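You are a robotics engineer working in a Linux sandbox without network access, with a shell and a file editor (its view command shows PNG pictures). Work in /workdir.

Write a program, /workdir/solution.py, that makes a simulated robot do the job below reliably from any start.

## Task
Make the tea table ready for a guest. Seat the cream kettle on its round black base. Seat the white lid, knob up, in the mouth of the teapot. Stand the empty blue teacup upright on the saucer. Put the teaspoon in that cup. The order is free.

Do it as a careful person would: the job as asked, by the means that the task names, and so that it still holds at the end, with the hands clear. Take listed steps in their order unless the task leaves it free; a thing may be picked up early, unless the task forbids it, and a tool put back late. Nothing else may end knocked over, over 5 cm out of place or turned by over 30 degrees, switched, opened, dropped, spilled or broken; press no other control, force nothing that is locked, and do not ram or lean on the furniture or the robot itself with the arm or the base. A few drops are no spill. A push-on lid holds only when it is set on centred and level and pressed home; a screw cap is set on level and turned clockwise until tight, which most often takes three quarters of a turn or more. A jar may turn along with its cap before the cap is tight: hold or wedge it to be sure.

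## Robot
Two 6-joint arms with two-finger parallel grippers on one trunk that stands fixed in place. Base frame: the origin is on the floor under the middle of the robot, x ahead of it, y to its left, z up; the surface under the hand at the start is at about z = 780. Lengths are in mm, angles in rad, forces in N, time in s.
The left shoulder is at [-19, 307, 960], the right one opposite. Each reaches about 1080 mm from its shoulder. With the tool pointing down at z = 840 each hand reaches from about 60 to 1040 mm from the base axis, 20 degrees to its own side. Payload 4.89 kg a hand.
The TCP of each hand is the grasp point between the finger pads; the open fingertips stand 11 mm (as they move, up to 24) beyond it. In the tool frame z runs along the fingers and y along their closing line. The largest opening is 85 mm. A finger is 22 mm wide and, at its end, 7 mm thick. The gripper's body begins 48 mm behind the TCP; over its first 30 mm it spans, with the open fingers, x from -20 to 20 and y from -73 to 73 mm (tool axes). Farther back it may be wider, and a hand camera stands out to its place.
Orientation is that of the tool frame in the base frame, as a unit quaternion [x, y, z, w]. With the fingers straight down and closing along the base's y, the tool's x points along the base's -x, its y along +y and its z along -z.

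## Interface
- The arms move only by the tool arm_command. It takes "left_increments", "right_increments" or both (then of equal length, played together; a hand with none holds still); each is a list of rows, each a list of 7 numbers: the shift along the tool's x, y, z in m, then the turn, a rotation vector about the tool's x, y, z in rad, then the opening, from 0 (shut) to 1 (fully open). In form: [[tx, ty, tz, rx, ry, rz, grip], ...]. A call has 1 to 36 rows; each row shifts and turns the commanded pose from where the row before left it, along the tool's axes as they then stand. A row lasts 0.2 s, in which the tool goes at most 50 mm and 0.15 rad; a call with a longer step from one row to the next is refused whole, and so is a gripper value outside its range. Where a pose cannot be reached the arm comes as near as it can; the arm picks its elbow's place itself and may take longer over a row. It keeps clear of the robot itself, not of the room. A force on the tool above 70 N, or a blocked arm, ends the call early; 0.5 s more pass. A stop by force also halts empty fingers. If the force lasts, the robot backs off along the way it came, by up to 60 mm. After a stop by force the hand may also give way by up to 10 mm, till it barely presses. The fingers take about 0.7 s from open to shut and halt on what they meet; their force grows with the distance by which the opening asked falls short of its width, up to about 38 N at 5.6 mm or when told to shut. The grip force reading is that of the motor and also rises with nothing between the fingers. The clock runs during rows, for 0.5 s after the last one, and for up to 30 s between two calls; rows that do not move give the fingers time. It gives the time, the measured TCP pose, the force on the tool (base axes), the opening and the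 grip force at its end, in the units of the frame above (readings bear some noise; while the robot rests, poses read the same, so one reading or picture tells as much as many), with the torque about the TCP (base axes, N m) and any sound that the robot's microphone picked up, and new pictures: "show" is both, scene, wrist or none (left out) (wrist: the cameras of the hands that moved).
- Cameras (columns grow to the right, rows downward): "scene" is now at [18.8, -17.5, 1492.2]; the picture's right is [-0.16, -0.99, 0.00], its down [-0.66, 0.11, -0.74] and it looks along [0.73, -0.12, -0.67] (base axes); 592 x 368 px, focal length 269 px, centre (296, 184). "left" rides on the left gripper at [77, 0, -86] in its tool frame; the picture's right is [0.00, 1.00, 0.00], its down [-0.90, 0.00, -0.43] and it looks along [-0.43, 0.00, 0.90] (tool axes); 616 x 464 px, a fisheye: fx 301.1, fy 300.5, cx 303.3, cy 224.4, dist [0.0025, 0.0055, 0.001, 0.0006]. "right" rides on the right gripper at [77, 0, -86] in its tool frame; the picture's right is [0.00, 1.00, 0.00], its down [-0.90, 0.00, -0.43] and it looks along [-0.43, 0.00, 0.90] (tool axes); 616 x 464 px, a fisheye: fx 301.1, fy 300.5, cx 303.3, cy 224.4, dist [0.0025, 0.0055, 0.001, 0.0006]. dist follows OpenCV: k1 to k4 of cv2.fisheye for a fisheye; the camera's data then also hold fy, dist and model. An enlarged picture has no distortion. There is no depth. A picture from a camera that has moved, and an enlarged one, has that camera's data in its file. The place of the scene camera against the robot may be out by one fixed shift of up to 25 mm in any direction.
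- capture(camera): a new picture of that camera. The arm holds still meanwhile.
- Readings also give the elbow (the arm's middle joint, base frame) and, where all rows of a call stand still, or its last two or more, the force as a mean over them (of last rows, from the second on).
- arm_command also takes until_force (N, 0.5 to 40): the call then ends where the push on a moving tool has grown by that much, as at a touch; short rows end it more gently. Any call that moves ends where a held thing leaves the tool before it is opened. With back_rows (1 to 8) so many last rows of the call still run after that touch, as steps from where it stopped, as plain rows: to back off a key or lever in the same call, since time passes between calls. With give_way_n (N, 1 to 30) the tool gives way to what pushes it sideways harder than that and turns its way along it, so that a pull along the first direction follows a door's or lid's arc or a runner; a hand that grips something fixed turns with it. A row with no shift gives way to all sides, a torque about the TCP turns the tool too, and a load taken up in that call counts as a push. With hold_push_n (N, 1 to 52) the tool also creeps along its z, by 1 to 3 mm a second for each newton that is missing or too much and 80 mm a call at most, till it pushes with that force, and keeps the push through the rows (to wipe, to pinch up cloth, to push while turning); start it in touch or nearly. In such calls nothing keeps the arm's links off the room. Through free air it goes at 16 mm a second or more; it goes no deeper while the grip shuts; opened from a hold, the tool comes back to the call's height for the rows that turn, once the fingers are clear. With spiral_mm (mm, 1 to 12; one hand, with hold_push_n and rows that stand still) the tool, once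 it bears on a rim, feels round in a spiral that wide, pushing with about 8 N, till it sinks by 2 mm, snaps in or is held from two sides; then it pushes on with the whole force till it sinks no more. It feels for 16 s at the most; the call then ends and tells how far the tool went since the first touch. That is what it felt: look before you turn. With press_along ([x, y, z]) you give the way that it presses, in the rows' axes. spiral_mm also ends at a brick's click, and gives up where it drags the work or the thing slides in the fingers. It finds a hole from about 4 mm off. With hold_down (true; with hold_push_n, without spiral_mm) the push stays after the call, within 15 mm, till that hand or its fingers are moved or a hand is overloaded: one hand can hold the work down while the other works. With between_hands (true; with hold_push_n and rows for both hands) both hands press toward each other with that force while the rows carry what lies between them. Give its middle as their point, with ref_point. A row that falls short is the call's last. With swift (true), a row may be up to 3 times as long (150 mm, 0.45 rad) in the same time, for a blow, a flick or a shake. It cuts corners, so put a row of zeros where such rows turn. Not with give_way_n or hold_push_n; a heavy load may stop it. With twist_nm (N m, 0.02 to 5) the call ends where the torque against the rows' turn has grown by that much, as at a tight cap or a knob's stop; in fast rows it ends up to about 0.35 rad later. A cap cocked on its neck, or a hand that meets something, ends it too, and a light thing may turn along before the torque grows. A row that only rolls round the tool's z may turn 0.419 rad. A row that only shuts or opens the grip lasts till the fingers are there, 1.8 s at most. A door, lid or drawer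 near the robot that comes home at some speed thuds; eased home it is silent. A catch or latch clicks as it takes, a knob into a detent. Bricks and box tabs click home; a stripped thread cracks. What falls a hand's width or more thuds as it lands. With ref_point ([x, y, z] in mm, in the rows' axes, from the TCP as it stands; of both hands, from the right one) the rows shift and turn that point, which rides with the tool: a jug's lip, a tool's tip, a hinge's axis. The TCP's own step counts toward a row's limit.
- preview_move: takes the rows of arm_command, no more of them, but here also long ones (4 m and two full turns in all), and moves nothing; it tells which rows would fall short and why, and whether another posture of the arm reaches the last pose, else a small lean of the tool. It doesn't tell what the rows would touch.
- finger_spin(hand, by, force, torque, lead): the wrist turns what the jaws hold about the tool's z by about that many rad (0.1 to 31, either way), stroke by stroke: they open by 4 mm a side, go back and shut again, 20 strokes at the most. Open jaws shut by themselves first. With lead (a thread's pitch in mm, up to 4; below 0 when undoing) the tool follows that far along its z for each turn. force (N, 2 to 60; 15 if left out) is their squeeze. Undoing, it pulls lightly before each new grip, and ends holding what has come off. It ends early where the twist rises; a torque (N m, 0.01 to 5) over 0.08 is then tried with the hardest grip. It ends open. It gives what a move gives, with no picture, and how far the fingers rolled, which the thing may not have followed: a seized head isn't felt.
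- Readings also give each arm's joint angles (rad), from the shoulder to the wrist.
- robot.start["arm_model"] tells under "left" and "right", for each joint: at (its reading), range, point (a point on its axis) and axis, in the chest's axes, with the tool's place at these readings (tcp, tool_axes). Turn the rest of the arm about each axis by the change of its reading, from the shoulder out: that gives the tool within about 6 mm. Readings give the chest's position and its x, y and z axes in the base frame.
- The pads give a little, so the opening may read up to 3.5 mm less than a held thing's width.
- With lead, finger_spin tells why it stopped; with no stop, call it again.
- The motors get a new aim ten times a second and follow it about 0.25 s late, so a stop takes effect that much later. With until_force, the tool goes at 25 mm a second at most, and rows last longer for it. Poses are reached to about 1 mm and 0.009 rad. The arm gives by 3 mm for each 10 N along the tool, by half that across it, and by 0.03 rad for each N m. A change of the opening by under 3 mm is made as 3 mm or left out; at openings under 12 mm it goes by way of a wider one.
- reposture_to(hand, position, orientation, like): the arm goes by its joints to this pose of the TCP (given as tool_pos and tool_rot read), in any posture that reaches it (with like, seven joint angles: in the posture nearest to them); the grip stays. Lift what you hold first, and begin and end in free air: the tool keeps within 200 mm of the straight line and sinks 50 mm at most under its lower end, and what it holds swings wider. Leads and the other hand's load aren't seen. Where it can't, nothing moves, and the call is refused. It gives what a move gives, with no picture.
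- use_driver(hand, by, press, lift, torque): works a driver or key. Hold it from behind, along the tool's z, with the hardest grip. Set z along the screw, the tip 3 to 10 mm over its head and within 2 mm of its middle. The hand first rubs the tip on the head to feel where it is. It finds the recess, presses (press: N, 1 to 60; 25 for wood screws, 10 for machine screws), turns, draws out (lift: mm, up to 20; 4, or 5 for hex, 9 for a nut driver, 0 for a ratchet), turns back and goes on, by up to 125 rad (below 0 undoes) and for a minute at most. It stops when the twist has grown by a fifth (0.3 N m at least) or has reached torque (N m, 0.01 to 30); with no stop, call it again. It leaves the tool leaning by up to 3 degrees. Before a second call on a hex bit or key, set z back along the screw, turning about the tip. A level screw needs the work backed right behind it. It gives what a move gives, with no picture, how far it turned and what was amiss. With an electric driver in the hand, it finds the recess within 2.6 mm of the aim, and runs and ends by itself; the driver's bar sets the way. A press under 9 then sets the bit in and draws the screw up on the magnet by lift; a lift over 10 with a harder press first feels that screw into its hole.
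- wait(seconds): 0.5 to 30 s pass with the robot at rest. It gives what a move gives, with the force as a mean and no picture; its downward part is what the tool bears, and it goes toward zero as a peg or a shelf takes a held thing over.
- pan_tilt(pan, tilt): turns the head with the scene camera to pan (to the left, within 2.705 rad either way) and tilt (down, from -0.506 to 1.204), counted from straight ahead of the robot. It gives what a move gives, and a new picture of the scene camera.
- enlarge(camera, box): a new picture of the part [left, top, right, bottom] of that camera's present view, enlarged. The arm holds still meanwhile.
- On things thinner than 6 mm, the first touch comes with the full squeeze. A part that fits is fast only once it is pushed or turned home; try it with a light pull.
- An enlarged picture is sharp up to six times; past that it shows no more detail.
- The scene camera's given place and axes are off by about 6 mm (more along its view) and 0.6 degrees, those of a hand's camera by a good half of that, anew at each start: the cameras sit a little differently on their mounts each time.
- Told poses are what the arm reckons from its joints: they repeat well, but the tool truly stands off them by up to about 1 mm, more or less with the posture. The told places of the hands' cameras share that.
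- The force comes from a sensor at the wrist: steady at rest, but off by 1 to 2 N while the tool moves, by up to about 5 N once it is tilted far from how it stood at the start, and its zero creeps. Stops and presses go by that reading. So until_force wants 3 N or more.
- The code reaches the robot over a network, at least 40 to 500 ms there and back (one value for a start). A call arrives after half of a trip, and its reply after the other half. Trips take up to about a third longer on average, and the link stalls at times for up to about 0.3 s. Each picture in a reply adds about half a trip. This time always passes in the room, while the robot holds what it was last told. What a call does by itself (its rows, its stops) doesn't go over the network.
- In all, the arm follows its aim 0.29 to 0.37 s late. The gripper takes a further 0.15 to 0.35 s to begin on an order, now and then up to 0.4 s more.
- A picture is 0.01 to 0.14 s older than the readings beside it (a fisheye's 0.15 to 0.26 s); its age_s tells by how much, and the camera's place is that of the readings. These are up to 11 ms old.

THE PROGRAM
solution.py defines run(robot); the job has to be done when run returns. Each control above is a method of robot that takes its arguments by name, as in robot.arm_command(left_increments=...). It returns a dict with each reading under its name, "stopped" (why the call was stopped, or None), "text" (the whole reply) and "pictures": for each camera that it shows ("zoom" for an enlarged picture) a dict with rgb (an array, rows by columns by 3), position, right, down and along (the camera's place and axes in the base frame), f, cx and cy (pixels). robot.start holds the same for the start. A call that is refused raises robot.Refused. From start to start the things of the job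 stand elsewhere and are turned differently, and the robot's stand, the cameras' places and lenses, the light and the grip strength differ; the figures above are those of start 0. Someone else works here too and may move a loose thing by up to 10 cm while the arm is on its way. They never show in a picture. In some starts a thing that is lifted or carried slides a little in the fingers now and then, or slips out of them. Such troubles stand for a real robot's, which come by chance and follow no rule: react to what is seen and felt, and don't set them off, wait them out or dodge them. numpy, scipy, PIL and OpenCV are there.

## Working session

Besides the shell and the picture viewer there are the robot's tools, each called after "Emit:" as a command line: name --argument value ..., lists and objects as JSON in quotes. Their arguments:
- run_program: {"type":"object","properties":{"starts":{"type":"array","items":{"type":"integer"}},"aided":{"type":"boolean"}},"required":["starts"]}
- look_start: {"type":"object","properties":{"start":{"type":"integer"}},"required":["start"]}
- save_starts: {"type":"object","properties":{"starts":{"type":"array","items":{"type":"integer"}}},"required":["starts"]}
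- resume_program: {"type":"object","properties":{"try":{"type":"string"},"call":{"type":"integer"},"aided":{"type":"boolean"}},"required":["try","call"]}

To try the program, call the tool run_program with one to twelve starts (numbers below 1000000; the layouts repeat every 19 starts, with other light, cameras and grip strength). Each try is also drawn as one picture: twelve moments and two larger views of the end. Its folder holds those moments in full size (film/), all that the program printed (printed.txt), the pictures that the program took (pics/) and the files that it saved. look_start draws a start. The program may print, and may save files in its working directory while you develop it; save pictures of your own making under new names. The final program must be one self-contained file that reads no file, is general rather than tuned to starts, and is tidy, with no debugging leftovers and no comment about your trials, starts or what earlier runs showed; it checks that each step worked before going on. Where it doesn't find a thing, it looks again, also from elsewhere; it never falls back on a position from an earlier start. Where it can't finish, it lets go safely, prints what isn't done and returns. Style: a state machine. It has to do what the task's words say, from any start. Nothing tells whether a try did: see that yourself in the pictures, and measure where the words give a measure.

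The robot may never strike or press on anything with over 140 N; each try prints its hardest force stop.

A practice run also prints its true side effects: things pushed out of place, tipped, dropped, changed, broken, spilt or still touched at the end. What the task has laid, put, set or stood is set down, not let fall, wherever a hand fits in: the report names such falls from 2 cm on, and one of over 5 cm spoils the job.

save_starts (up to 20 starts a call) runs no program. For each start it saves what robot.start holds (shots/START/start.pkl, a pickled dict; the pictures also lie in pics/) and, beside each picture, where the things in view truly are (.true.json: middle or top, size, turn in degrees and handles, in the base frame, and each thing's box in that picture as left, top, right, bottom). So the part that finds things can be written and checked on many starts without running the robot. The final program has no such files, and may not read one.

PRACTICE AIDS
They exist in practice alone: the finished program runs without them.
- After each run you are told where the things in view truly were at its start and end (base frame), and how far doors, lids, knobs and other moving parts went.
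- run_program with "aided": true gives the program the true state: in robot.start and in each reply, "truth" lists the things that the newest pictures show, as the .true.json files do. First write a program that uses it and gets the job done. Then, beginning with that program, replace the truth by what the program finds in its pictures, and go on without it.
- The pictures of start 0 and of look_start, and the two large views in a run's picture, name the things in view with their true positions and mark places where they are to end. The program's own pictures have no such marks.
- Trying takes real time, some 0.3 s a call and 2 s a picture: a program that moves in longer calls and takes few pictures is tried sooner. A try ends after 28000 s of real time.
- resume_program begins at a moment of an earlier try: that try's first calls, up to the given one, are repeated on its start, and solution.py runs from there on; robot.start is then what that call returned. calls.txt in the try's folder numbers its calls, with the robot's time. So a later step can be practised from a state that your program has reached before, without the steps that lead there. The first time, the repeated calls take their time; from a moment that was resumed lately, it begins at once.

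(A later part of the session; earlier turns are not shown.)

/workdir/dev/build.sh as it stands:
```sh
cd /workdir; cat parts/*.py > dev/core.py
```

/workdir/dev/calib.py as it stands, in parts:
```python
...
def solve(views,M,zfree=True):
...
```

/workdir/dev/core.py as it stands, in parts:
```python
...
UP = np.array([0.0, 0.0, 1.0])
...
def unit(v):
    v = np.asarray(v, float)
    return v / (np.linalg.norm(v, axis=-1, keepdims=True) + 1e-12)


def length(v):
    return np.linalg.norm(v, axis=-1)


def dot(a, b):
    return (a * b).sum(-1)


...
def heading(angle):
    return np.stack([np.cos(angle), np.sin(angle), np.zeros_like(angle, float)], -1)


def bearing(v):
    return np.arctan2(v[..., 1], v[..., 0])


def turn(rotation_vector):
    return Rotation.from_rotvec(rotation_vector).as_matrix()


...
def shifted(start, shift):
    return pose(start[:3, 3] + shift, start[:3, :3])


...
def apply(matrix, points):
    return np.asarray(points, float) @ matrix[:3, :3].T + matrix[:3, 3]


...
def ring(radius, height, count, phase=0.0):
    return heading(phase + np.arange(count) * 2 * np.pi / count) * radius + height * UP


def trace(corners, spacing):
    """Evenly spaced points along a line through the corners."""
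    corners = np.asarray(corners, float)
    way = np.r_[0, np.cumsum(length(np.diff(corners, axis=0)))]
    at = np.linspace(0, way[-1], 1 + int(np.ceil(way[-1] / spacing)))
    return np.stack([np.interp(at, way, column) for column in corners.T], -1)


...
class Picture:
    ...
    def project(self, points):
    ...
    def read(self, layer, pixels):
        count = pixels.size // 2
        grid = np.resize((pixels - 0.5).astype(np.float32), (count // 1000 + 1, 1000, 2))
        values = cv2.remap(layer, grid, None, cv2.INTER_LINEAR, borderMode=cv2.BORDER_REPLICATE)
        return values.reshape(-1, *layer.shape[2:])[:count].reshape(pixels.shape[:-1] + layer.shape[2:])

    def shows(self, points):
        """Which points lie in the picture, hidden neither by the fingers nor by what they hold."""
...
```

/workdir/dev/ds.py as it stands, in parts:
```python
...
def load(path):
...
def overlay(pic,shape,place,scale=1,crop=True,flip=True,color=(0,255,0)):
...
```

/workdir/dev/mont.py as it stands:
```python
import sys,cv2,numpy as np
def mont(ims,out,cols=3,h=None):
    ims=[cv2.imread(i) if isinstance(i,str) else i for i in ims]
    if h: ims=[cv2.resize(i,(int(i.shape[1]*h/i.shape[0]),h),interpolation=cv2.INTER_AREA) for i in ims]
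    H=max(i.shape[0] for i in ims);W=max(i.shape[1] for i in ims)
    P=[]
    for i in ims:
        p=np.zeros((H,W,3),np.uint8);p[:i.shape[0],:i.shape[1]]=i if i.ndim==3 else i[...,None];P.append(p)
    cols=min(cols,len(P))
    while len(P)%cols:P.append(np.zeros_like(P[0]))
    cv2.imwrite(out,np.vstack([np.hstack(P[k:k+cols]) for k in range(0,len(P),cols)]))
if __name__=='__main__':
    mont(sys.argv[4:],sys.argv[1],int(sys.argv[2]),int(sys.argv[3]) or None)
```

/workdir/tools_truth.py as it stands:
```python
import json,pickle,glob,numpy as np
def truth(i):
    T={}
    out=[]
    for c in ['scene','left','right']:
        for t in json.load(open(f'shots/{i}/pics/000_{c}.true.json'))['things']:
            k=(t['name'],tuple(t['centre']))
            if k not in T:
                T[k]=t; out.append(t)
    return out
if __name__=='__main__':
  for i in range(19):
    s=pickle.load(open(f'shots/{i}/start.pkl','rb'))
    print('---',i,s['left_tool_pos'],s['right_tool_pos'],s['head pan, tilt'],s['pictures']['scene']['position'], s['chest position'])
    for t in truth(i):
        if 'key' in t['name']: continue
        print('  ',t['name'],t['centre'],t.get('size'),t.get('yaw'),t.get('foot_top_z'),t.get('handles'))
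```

View /tmp/o.png

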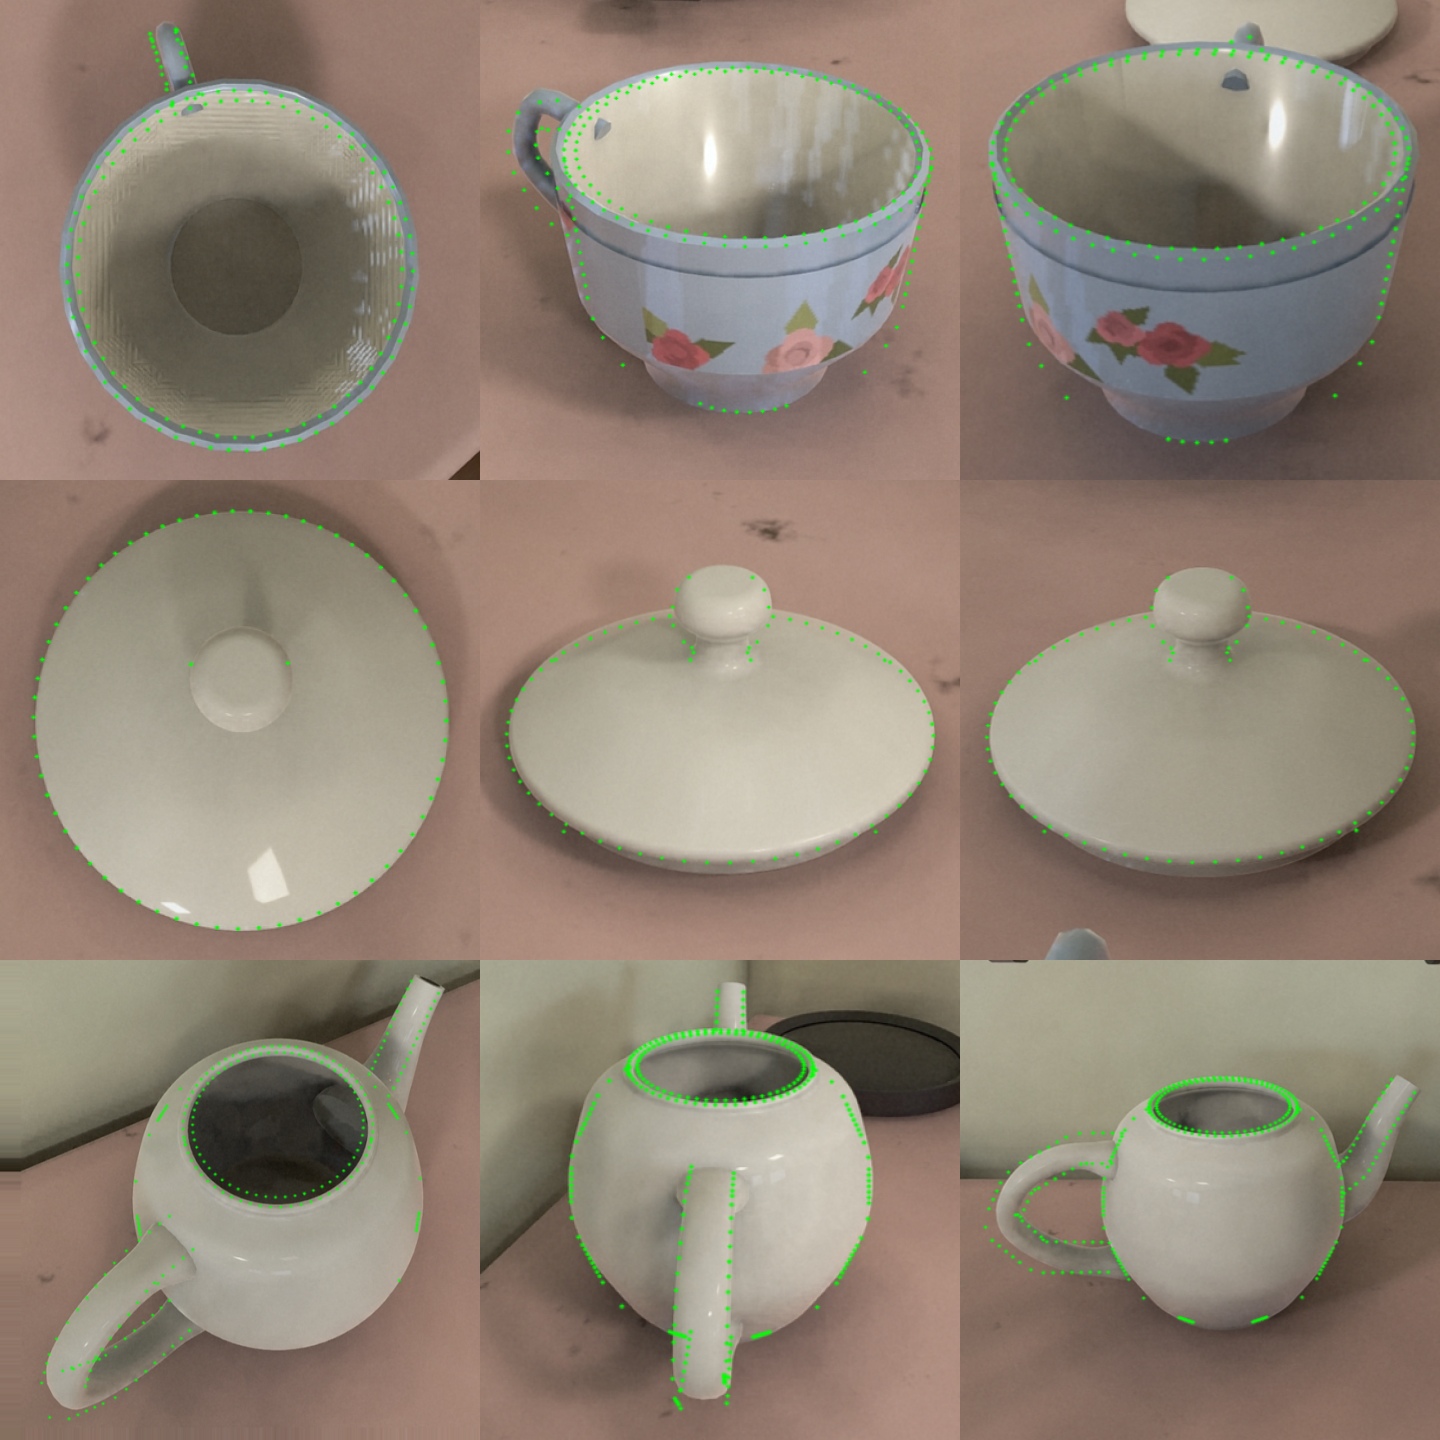

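```bash
cd /workdir && cat > parts/40_shapes.py <<'EOF'
# ---------------------------------------------------------------- the things and their shapes

def flat(corners, yaw=0.0):
    """Points given as (radius, height) in an upright plane through the axis."""
    radius, height = np.asarray(corners, float).T
    return radius[:, None] * heading(yaw) + height[:, None] * UP


def rings(corners, count):
    return np.concatenate([ring(radius, height, count, i) for i, (radius, height) in enumerate(corners)])


def mirrored(half):
    return np.r_[half, (np.array(half) * [1, -1, 1])[::-1]]


class Shape:
    """A round body with tubes on it. Its frame stands in the middle of its foot, x toward its handle.

    profile: (radius, height) from foot to top. rims: circles that show as edges from all sides.
    tubes: (centre line, radius). patches, marks: (colour, points) that tell its place and its turn.
    """

    def __init__(self, name, profile=(), rims=(), tubes=(), patches=(), marks=()):
        self.name, self.rims, self.patches, self.marks = name, rims, patches, marks
        self.profile = np.array(profile, float).reshape(-1, 2)
        self.tubes = [(trace(corners, 4.0), radius) for corners, radius in tubes]

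    def hides(self, eye, points):
        """Which points the round body hides from the eye."""
        radius, height = self.profile.T

        def depth(p):
            return np.interp(p[..., 2], height, radius, -9, -9) - length(p[..., :2])

        way = points + np.arange(2.0, 2.5 * radius.max(), 3.0)[:, None, None] * unit(eye - points)
        return (depth(way) > 0.7).any(0) & (depth(points) < 20)

    def contour(self, eye):
        """The points that the eye sees as edges, each with the direction across its edge."""
        found = []

        def add(centres, tangents, radius=0.0):
            across = unit(np.cross(tangents, eye - centres))
            found.extend(np.c_[centres + radius * way * across, way * across] for way in (1, -1)[:1 + (radius > 0)])

        def circle(radius, height):
            points = ring(radius, height, 20 + int(radius))
            return points, np.cross(UP, points), unit(points * [1, 1, 0])

        for centres, radius in self.tubes:
            add(centres, np.gradient(centres, axis=0), radius)
        for rim in self.rims:
            add(*circle(*rim)[:2])
        if not len(self.profile):
            return np.hsplit(np.concatenate(found), 2)
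        faces = np.r_[[(0, -1)], unit(np.diff(self.profile, axis=0) @ [[0, -1], [1, 0]]), [(0, 1)]]
        for corner, below, above in zip(self.profile, faces, faces[1:]):
            points, tangents, out = circle(*corner)
            turning = np.prod([dot(out * face[0] + UP * face[1], eye - points) for face in (below, above)], 0) < 0
            if tuple(corner) not in self.rims:
                add(points[turning], tangents[turning])
        for low, high, (out, up) in zip(self.profile, self.profile[1:], faces[1:]):
            cosine = (low[0] - up * (eye[2] - low[1]) / (out + 1e-9)) / (length(eye[:2]) + 1e-9)
            for way in (-1, 1) if abs(cosine) < 1 else ():
                side = flat(trace([low, high], 4.0)[1:], bearing(eye) + way * np.arccos(cosine))
                add(side, flat([high - low], bearing(side[0])))
        found = np.concatenate(found)
        return np.hsplit(found[~self.hides(eye, found[:, :3])], 2)


def edge_strength(picture, points, across, offsets):
    """How much of an edge there is, from 0 to 1, at these offsets across each point."""
    pixels = picture.project(points[:, None] + offsets[:, None] * across[:, None])
    step = unit(pixels[:, -1:] - pixels[:, :1])
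    change = picture.read(picture.colour, pixels + step) - picture.read(picture.colour, pixels - step)
    change = length(change * [2, 2, 1])
    return change / (change + 0.15)

EOF
sh dev/build.sh; cat > dev/fitshape.py <<'EOF'
from ds import *
from scipy.spatial import cKDTree
def fitshape(make,x0,views,ranges=(3,2,1.2,1.0),prior=.15):
    x=np.array(x0,float);x0=x.copy()
    for R in ranges:
        sh=make(x);E=[]
        offs=np.arange(-R,R+.01,.1)
        for pic,place in views:
            pl=shifted(place,[x[-2],x[-1],0]);inv=np.linalg.inv(pl)
            eye=apply(inv,pic.position);p,n=sh.contour(eye)
            ok=pic.shows(apply(pl,p));p,n=p[ok],n[ok]
            s=edge_strength(pic,apply(pl,p),n@pl[:3,:3].T,offs)
            k=s.argmax(1);good=(k>0)&(k<len(offs)-1)&(s.max(1)>.22)
            E.append(apply(pl,(p+offs[k][:,None]*n)[good]))
        def res(x):
            sh=make(x);out=[]
            for (pic,place),e in zip(views,E):
                pl=shifted(place,[x[-2],x[-1],0]);inv=np.linalg.inv(pl)
                eye=apply(inv,pic.position);p,n=sh.contour(eye);e=apply(inv,e)
                i=cKDTree(unit(p-eye)).query(unit(e-eye),k=4)[1]
                q=eye+unit(e-eye)[:,None]*length(p[i]-eye)[...,None]
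                r=dot(q-p[i],n[i]);c=np.abs(r)+.15*length(q-p[i])
                out.append(np.abs(r[np.arange(len(e)),c.argmin(1)])*np.sign(r[np.arange(len(e)),c.argmin(1)]*dot(n[i][np.arange(len(e)),c.argmin(1)],p[i][np.arange(len(e)),c.argmin(1)]-[0,0,10])))
            return np.r_[np.concatenate(out),prior*(x-x0)]
        def jac(x):
            J=[]
            for k in range(len(x)):
                dx=np.zeros(len(x));dx[k]=.15
                j=(res(x+dx)-res(x-dx))/.3;j[np.abs(j)>1.6]=0;J.append(j)
            return np.array(J).T
        for it in range(3):
            r=res(x);J=jac(x);w=1/(1+(r/.5)**2);w[-len(x):]=1
            x=x-np.linalg.solve(J.T@(J*w[:,None]),J.T@(w*r))
        print(R,np.median(np.abs(res(x))).round(2),len(r))
    return x
def views_of(n,paths=('011_start3',),more=('010_start2',)):
    V=[]
    for q in paths:
        d=load(f'/workdir/runs/{q}/data.pkl')
        V+=[(p,d['P'][n]) for p in [d['C'][n]]+[p for m,p in d['V'] if m==n]]
    return V
def show(make,x,V,out):
    return [overlay(p,make(x),shifted(pl,[x[-2],x[-1],0])) for p,pl in V]
def pairs(x): return [tuple(v) for v in np.reshape(x,(-1,2))]
EOF
cat > /tmp/f1.py <<'EOF'
import sys; sys.path.insert(0,'/workdir/dev')
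from fitshape import *
ims=[]
def run(n,make,x0):
    V=views_of(n);x=fitshape(make,list(np.ravel(x0))+[0,0],V);print(n,np.round(x,1).reshape(-1,2).tolist());ims.extend(show(make,x,V,None))
run('floral teacup',lambda x:Shape('c',pairs(x[:12]),pairs(x[10:14]),[(flat(pairs(x[14:26])),3.6)]),
 [(19,0),(24,8),(31,14),(36,22),(39.5,47),(40.3,55.5),(37.7,55.7),(40,46),(52,52),(62,48),(64,36),(55,25),(37,18)])
run('teapot lid',lambda x:Shape('c',pairs(x[:20]),[]),
 [(35,0),(36,6),(43,7),(43,9.5),(27,18),(7,24),(5.5,28),(9.5,32),(9.5,37),(7,40)])
run('teapot',lambda x:Shape('c',pairs(x[:18]),pairs(x[16:20]),[(flat(pairs(x[20:34])),8.5),(flat(pairs(x[34:40])),8)]),
 [(45,0),(56,14),(66,34),(70,56),(68,78),(61,98),(52,109),(43,112),(43,117),(39,117),(60,90),(85,93),(110,82),(123,64),(114,46),(90,33),(62,25),(-92,65),(-108,95),(-120,116)])
mont(ims,'/tmp/o.png',3,480)
EOF
python3 /tmp/f1.py
```

```text
3 0.42 538
2 0.25 518
1.2 0.17 482
1.0 0.16 500
floral teacup [[21.8, 0.4], [24.0, 8.0], [27.2, 9.7], [36.7, 21.8], [40.9, 47.0], [41.8, 55.5], [38.9, 55.4], [40.3, 46.8], [52.8, 51.7], [60.8, 46.9], [60.2, 38.2], [55.7, 25.3], [35.6, 18.7], [1.6, 0.4]]
3 0.14 346
2 0.15 335
1.2 0.13 327
1.0 0.13 331
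teapot lid [[36.9, 1.3], [36.0, 6.0], [42.8, 8.4], [42.8, 10.6], [27.0, 18.0], [5.9, 24.8], [4.6, 28.7], [9.7, 34.2], [9.0, 38.4], [6.9, 40.6], [-0.2, -0.6]]
3 0.25 939
2 0.23 850
1.2 0.19 796
1.0 0.19 766
teapot [[44.6, 1.0], [52.7, 11.6], [67.7, 41.3], [70.8, 57.0], [69.4, 73.5], [61.6, 99.5], [55.7, 107.0], [42.6, 111.5], [40.8, 118.2], [39.2, 116.6], [59.2, 88.7], [90.3, 96.7], [106.5, 87.4], [124.5, 64.3], [119.8, 49.2], [87.4, 35.0], [61.6, 25.2], [-89.9, 66.2], [-107.3, 95.9], [-121.7, 115.1], [-0.3, -0.3]]
```

View /tmp/o.png

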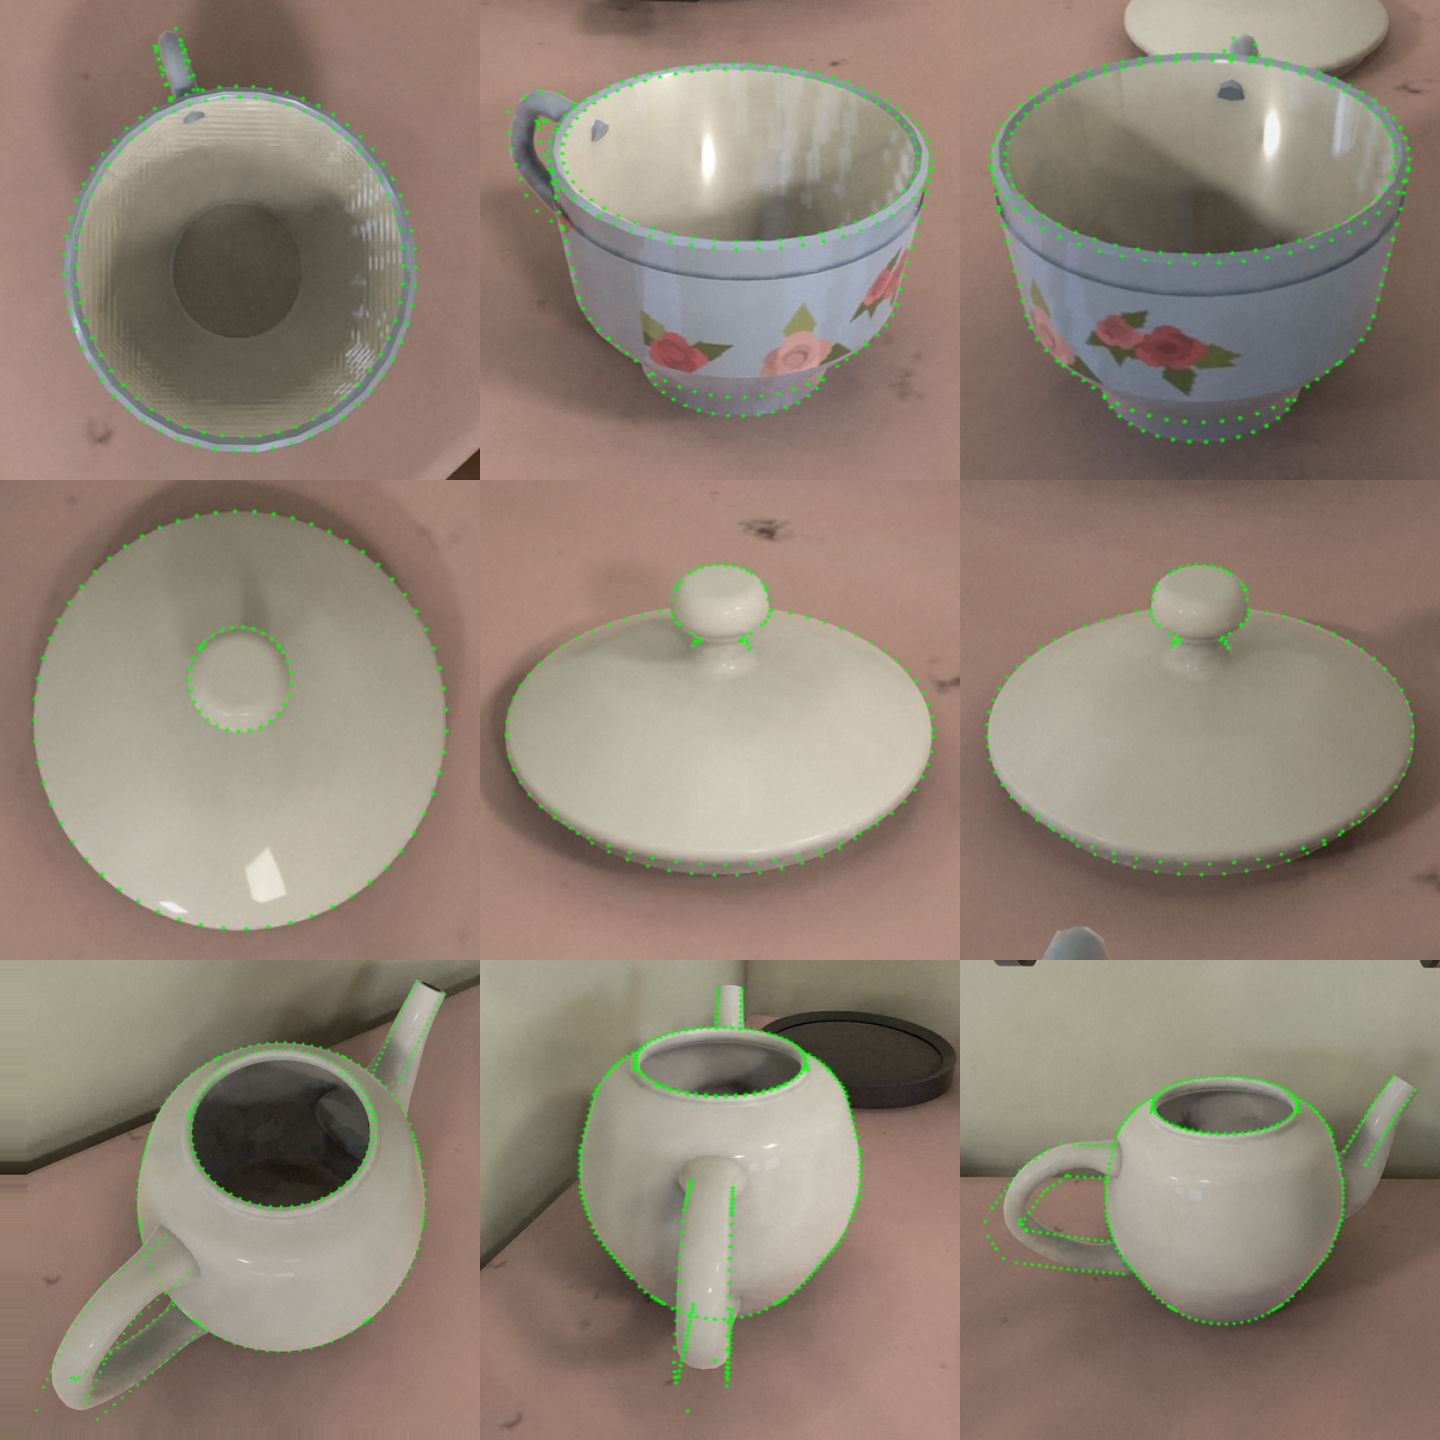

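```bash
cd /workdir && python3 - <<'EOF'
p='parts/40_shapes.py'; s=open(p).read()
s=s.replace("def __init__(self, name, profile=(), rims=(), tubes=(), patches=(), marks=()):\n        self.name, self.rims, self.patches, self.marks = name, rims, patches, marks",
"def __init__(self, name, profile=(), rims=(), tubes=(), hollow=(0, 999), patches=(), marks=()):\n        self.name, self.rims, self.hollow, self.patches, self.marks = name, rims, hollow, patches, marks")
s=s.replace("""            return np.interp(p[..., 2], height, radius, -9, -9) - length(p[..., :2])
""","""            r, z = length(p[..., :2]), p[..., 2]
            outside_hollow = np.maximum(r - self.hollow[0], self.hollow[1] - z)
            return np.minimum(np.interp(z, height, radius, -9, -9) - r, outside_hollow)
""")
s=s.replace("return (depth(way) > 0.7).any(0) & (depth(points) < 20)","return (depth(way) > 0.5).any(0)")
s=s.replace("way = points + np.arange(2.0, 2.5 * radius.max(), 3.0)[:, None, None] * unit(eye - points)","way = points + np.geomspace(1.5, 2.5 * radius.max(), 30)[:, None, None] * unit(eye - points)")
open(p,'w').write(s)
EOF
sh dev/build.sh
cat > /tmp/f1.py <<'EOF'
import sys; sys.path.insert(0,'/workdir/dev')
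from fitshape import *
ims=[]
def run(n,make,x0):
    V=views_of(n);x=fitshape(make,list(np.ravel(x0))+[0,0],V);print(n,np.round(x,1).reshape(-1,2).tolist());ims.extend(show(make,x,V,None))
run('floral saucer',lambda x:Shape('c',[(40,0)]+pairs(x[:4]),pairs(x[2:6]),hollow=(66,4)),
 [(67.5,14.5),(67.5,16),(39.6,4.9)])
run('kettle base',lambda x:Shape('c',pairs(x[:4]),pairs(x[2:8]),hollow=(x[4],19)),
 [(89.5,0),(89.5,22),(79,22),(79,19)])
run('kettle',lambda x:Shape('c',pairs(x[:16]),pairs(x[2:4])+pairs(x[6:8]),[(flat(pairs(x[16:34])),11)]),
 [(79,0),(79,14),(70,110),(62,196),(30,205),(5,209),(12,217),(8,223),(62,178),(95,181),(112,177),(122,166),(125,150),(129,75),(125,58),(112,45),(78,35)])
mont(ims,'/tmp/o.png',3,480)
EOF
python3 /tmp/f1.py; python3 - <<'EOF'
import sys; sys.path.insert(0,'/workdir')
from tools_truth import truth
import collections
S=collections.defaultdict(set)
for i in range(19):
    T=truth(i)
    for t in (T.values() if isinstance(T,dict) else T):
        if 'size' in t: S[t['name']].add(tuple(t['size']))
for k,v in S.items(): print(k,sorted(v))
EOF
```

```text
3 0.24 515
2 0.2 607
1.2 0.18 593
1.0 0.18 588
floral saucer [[68.2, 15.0], [67.1, 16.2], [39.4, 5.4], [0.9, -0.7]]
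3 0.18 844
2 0.12 720
1.2 0.1 849
1.0 0.1 856
kettle base [[89.9, 3.3], [90.1, 23.3], [79.1, 17.8], [78.5, 18.0], [-0.1, -0.0]]
3 0.47 1116
2 0.35 1138
1.2 0.26 1081
1.0 0.22 1038
kettle [[77.9, 3.8], [78.7, 17.7], [69.4, 109.5], [59.6, 197.4], [30.0, 205.0], [2.4, 207.9], [9.8, 215.9], [5.1, 223.9], [64.4, 177.5], [96.4, 180.4], [110.7, 174.7], [119.7, 162.9], [122.0, 150.4], [126.1, 72.0], [123.3, 57.5], [111.9, 46.2], [77.1, 36.4], [-2.1, -1.4]]
kettle [(219.0, 156.0, 196.0)]
kettle base [(179.0, 179.0, 23.0)]
teapot lid [(86.0, 86.0, 40.0)]
teapot [(253.0, 140.0, 119.0)]
floral teacup [(108.0, 80.0, 56.0)]
floral saucer [(136.0, 136.0, 19.0)]
teaspoon [(140.0, 29.0, 14.0)]
milk jug [(95.0, 72.0, 101.0)]
```

View /tmp/o.png

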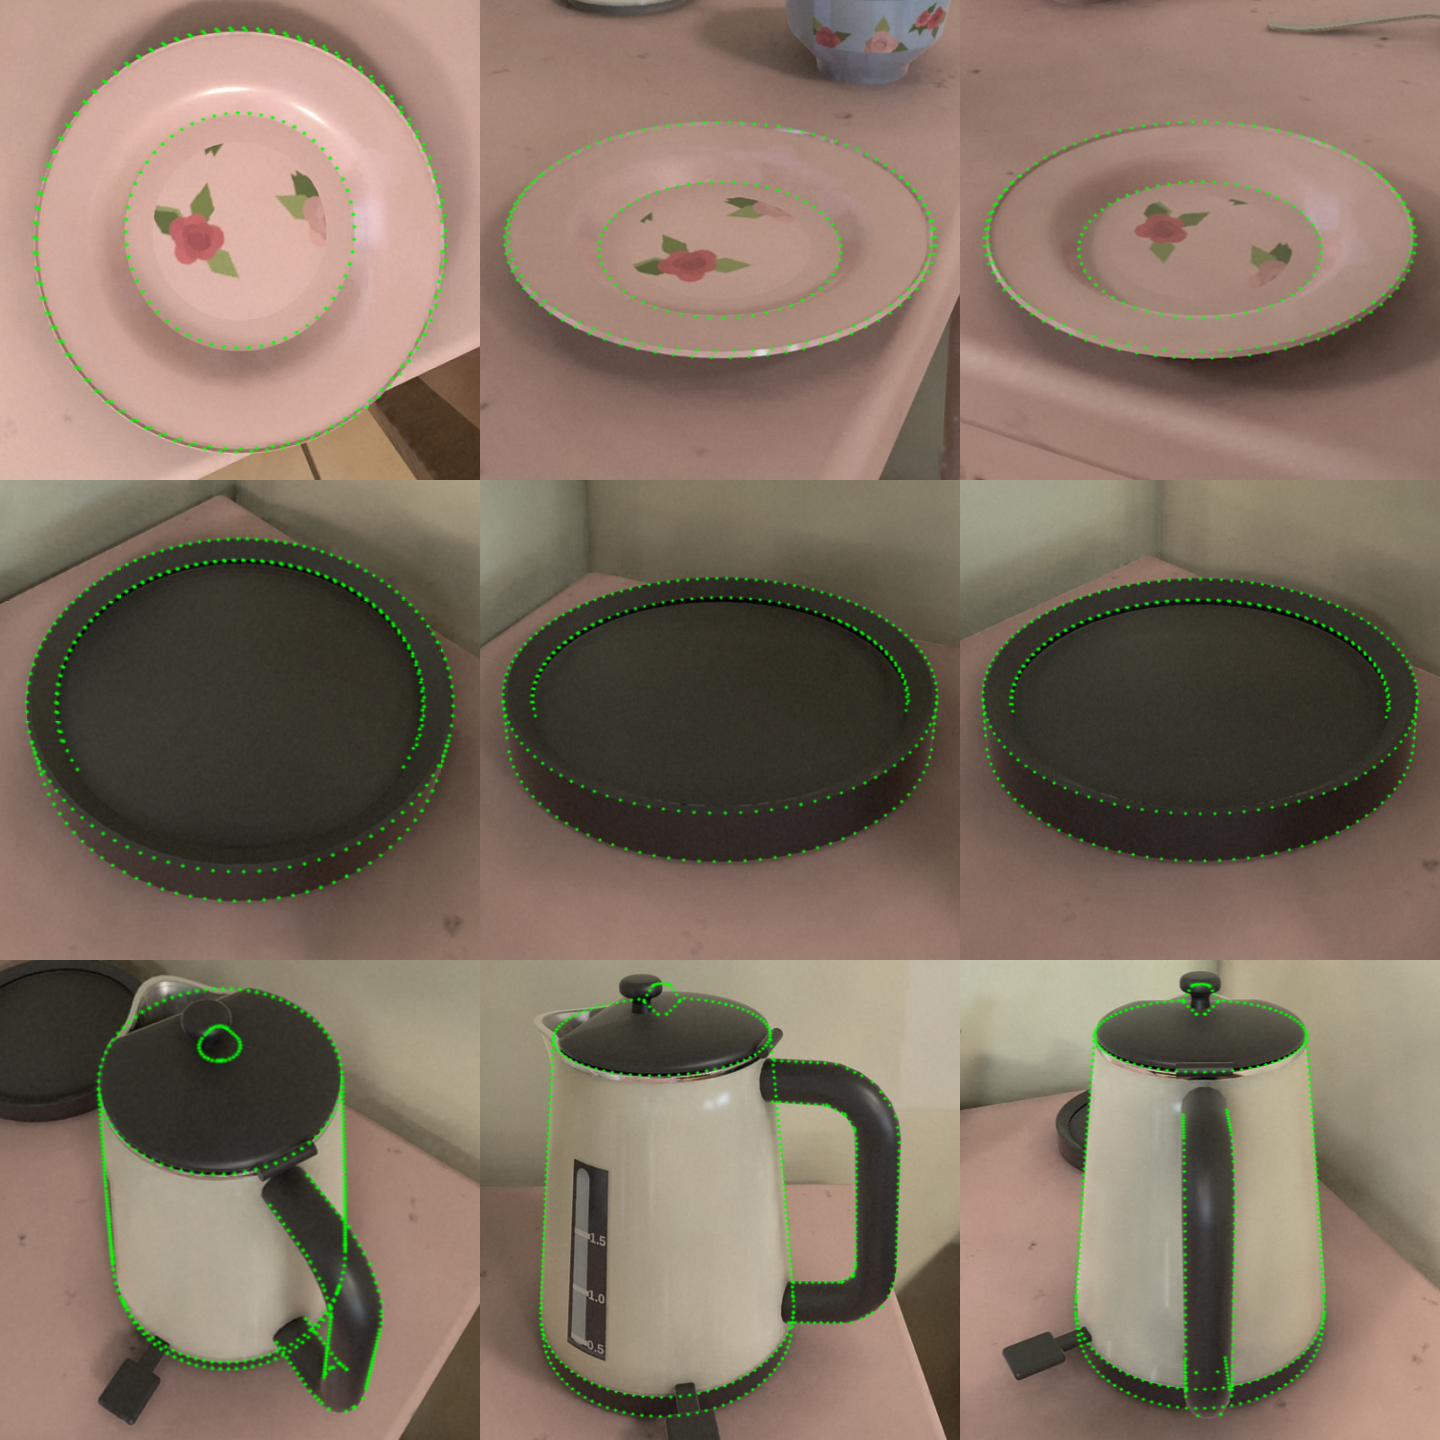

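```bash
cd /workdir && cat > /tmp/f1.py <<'EOF'
import sys; sys.path.insert(0,'/workdir/dev')
from fitshape import *
ims=[]
X=[-70,-67,-55,-40,-20,0,15,24,30,38,48,58,66,70]
Y=[0,4.5,5.5,4.5,3.2,2.3,2,3,9,13,14,12,7,0]
Z=[3,3,3,6,10,12,12,10,9,9,9,10,11,11]
def mk(x):
    y=np.r_[0,x[:12],0];z=x[12:26]
    return Shape('s',tubes=[(mirrored(np.c_[X,y,z]),0.)])
V=views_of('teaspoon')
x=fitshape(mk,Y[1:-1]+Z+[0,0],V,ranges=(2,1.5,1,.8),prior=.3)
print(np.c_[X,np.r_[0,x[:12],0],x[12:26]].round(1).tolist(),x[-2:])
ims=[overlay(p,mk(x),shifted(pl,[x[-2],x[-1],0]),scale=2) for p,pl in V]
mont(ims,'/tmp/o.png',3,600)
EOF
python3 /tmp/f1.py
```

```text
2 0.21 236
1.5 0.2 243
1 0.21 241
0.8 0.19 228
[[-70.0, 0.0, 2.5], [-67.0, 4.4, 3.0], [-55.0, 4.3, 1.7], [-40.0, 4.3, 3.3], [-20.0, 3.1, 7.8], [0.0, 2.0, 12.2], [15.0, 1.4, 12.8], [24.0, 3.2, 10.8], [30.0, 8.9, 8.2], [38.0, 12.6, 10.2], [48.0, 13.9, 10.0], [58.0, 11.5, 10.2], [66.0, 7.0, 11.3], [70.0, 0.0, 10.3]] [-0.19 -0.28]
```

View /tmp/o.png

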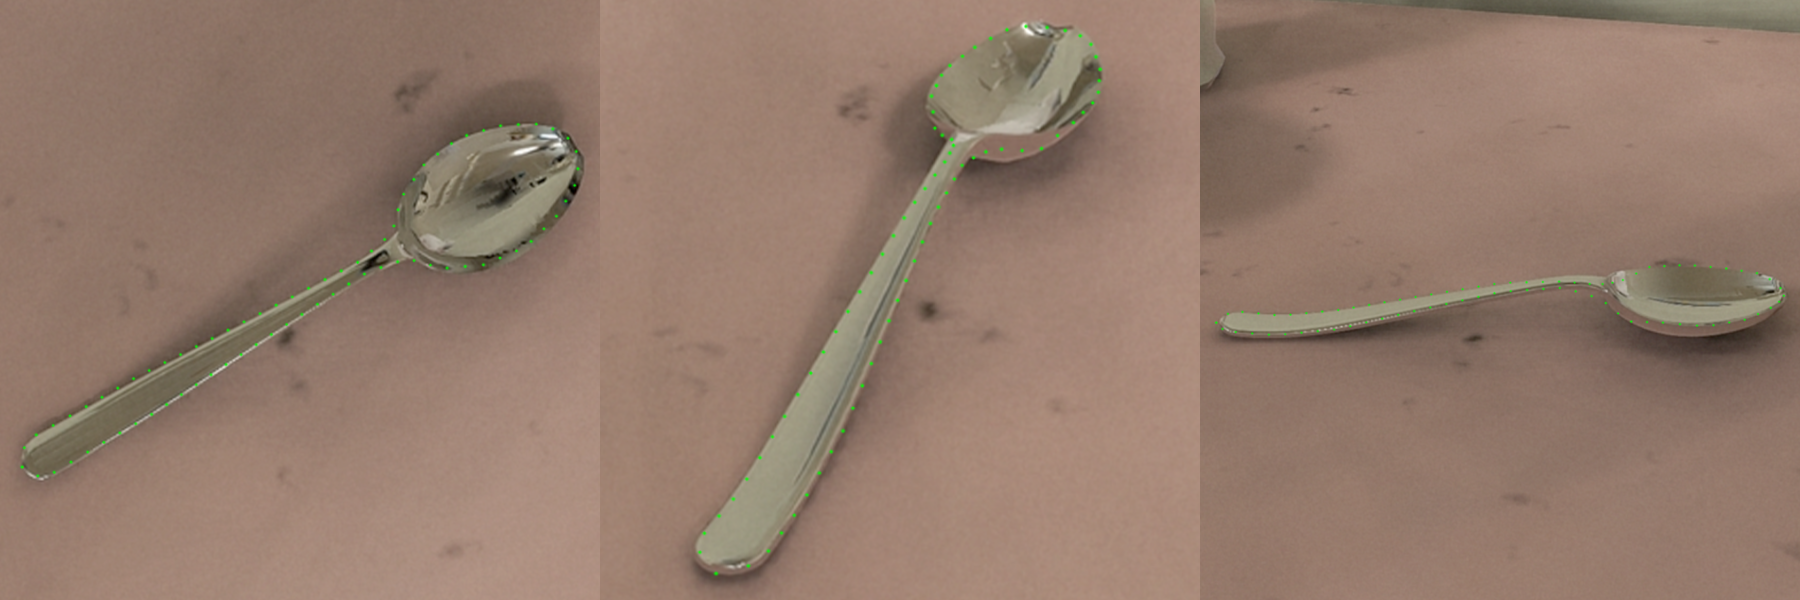

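```bash
cd /workdir && cat > /tmp/c1.py <<'EOF'
import sys; sys.path.insert(0,'/workdir/dev')
from ds import *
R={'floral teacup':{'inside':rings([(10,55),(28,55)],12),'rim':rings([(40.3,55)],24),'wall':rings([(39,35),(41,48)],24)},
'teapot lid':{'top':rings([(15,21),(33,15)],12)},'teapot':{'body':rings([(52,108),(66,80)],12),'mouth':rings([(10,117),(25,117)],12)},
'kettle base':{'top':rings([(30,20),(70,20)],12)},'kettle':{'top':rings([(20,205),(45,200)],12),'side':rings([(73,60),(66,140)],12),'handle':flat([(80,180),(100,180),(120,160),(124,120),(126,80)])},
'floral saucer':{'ring':rings([(50,12),(58,14)],12),'halo':rings([(80,0)],24)},'teaspoon':{'bowl':ring(6,9,8)+[48,0,0],'handle':flat([(-62,2),(-50,2),(-40,3),(-30,5)])}}
for q in sys.argv[1:]:
    d=load(f'/workdir/runs/{q}/data.pkl');print(q,[p.table_colour for p in d['S']][:3])
    for n in R:
        for k,pts in R[n].items():
            w=apply(d['P'][n],pts);V=[]
            for p in d['S']:
                ok=p.shows(w)
                if k in('wall','side','body'): ok&=dot(w-d['P'][n][:3,3]*[1,1,0]-w*[0,0,1],p.position-w)>0
                if ok.any(): V.append(p.read(p.colour,p.project(w[ok]))-p.table_colour)
            V=np.concatenate(V);print(f'  {n:14s}{k:7s}',*[np.percentile(V[:,i],[10,50,90]) for i in range(3)])
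EOF
python3 /tmp/c1.py 010_start2 010_start7 011_start3
```

```text
010_start2 [array([ 0.31, -0.15,  4.7 ], dtype=float32), array([ 0.31, -0.16,  4.65], dtype=float32), array([ 0.3 , -0.16,  4.69], dtype=float32)]
  floral teacup inside  [-0.22 -0.19 -0.16] [-0.1  -0.05  0.02] [-0.81 -0.47  0.23]
  floral teacup rim     [-0.29 -0.25 -0.17] [0.04 0.1  0.15] [-0.18 -0.02  0.21]
  floral teacup wall    [-0.28 -0.16 -0.07] [0.02 0.12 0.19] [-0.59 -0.08  0.26]
  teapot lid    top     [-0.23 -0.22 -0.19] [-0.06  0.01  0.04] [-0.    0.32  0.51]
  teapot        body    [-0.23 -0.21 -0.17] [-0.04 -0.01  0.02] [0.04 0.28 0.39]
  teapot        mouth   [-0.23 -0.21 -0.16] [-0.05  0.01  0.05] [-1.39 -0.82 -0.05]
  kettle base   top     [-0.22 -0.19 -0.14] [-0.11 -0.06 -0.01] [-1.4  -1.27 -1.09]
  kettle        top     [-0.21 -0.18 -0.15] [-0.12 -0.05  0.04] [-1.32 -1.22 -1.06]
  kettle        side    [-0.19 -0.15 -0.11] [-0.12 -0.08 -0.02] [-0.11  0.2   0.59]
  kettle        handle  [-0.22 -0.09 -0.03] [-0.03  0.02  0.04] [-1.5  -1.34 -1.17]
  floral saucer ring    [-0.03 -0.    0.02] [0.02 0.04 0.06] [0.08 0.25 0.37]
  floral saucer halo    [-0.04 -0.    0.03] [-0.07  0.02  0.04] [-0.44 -0.    0.2 ]
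  teaspoon      bowl    [-0.21 -0.16 -0.13] [-0.17 -0.1  -0.05] [-0.5  -0.31 -0.06]
  teaspoon      handle  [-0.16 -0.15 -0.11] [-0.19 -0.13 -0.09] [-0.48 -0.23 -0.01]
010_start7 [array([ 0.25, -0.11,  4.74], dtype=float32), array([ 0.24, -0.1 ,  4.73], dtype=float32), array([ 0.24, -0.1 ,  4.71], dtype=float32)]
  floral teacup inside  [-0.23 -0.2  -0.16] [-0.08 -0.05  0.04] [-0.76 -0.48 -0.03]
  floral teacup rim     [-0.27 -0.23 -0.05] [-0.02  0.07  0.12] [-0.83 -0.25  0.18]
  floral teacup wall    [-0.3  -0.21 -0.08] [0.03 0.11 0.19] [-0.45 -0.23  0.04]
  teapot lid    top     [-0.23 -0.21 -0.19] [-0.05  0.01  0.04] [0.05 0.3  0.46]
  teapot        body    [-0.23 -0.22 -0.21] [-0.    0.04  0.06] [0.27 0.49 0.55]
  teapot        mouth   [-0.23 -0.21 -0.18] [-0.02  0.02  0.04] [-1.28 -0.83  0.05]
  kettle base   top     [-0.23 -0.21 -0.17] [-0.08 -0.05  0.01] [-1.4  -1.23 -0.15]
  kettle        top     [-0.22 -0.19 -0.18] [-0.08 -0.04 -0.  ] [-1.23 -1.07 -0.87]
  kettle        side    [-0.19 -0.15 -0.12] [-0.13 -0.09 -0.04] [-0.95 -0.    0.23]
  kettle        handle  [-0.23 -0.2  -0.06] [-0.04  0.02  0.08] [-1.31 -1.17 -0.93]
  floral saucer ring    [-0.06 -0.    0.02] [0.   0.03 0.06] [-0.02  0.13  0.27]
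  floral saucer halo    [-0.02  0.01  0.03] [-0.07 -0.02  0.03] [-0.37 -0.18  0.04]
  teaspoon      bowl    [-0.22 -0.17 -0.13] [-0.16 -0.09 -0.06] [-0.38 -0.16  0.06]
  teaspoon      handle  [-0.16 -0.14 -0.12] [-0.19 -0.14 -0.09] [-0.38 -0.24  0.06]
011_start3 [array([ 0.27, -0.13,  4.65], dtype=float32), array([ 0.27, -0.14,  4.62], dtype=float32), array([ 0.26, -0.14,  4.69], dtype=float32)]
  floral teacup inside  [-0.22 -0.2  -0.17] [-0.1  -0.04  0.03] [-0.74 -0.48  0.07]
  floral teacup rim     [-0.3  -0.27 -0.18] [0.08 0.12 0.18] [0.01 0.21 0.45]
  floral teacup wall    [-0.3  -0.19 -0.08] [0.09 0.14 0.2 ] [-0.22 -0.03  0.28]
  teapot lid    top     [-0.22 -0.21 -0.2 ] [-0.03  0.    0.03] [0.07 0.35 0.53]
  teapot        body    [-0.24 -0.22 -0.2 ] [-0.01  0.03  0.05] [0.17 0.37 0.52]
  teapot        mouth   [-0.23 -0.21 -0.17] [-0.02  0.02  0.04] [-1.42 -0.84 -0.03]
  kettle base   top     [-0.24 -0.2  -0.16] [-0.12 -0.07 -0.02] [-1.44 -1.21 -1.05]
  kettle        top     [-0.23 -0.2  -0.18] [-0.08 -0.04  0.01] [-1.3  -1.1  -0.82]
  kettle        side    [-0.2  -0.18 -0.09] [-0.11 -0.03 -0.01] [-0.45  0.18  0.47]
  kettle        handle  [-0.26 -0.2  -0.08] [0.   0.07 0.13] [-1.15 -0.97 -0.49]
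  floral saucer ring    [-0.05  0.    0.02] [0.02 0.03 0.07] [0.16 0.26 0.45]
  floral saucer halo    [-0.03  0.    0.03] [-0.16  0.01  0.02] [-0.41  0.    0.21]
  teaspoon      bowl    [-0.23 -0.18 -0.14] [-0.13 -0.07 -0.05] [-0.44 -0.18  0.14]
  teaspoon      handle  [-0.22 -0.19 -0.16] [-0.14 -0.1  -0.05] [-0.7  -0.17  0.25]
```

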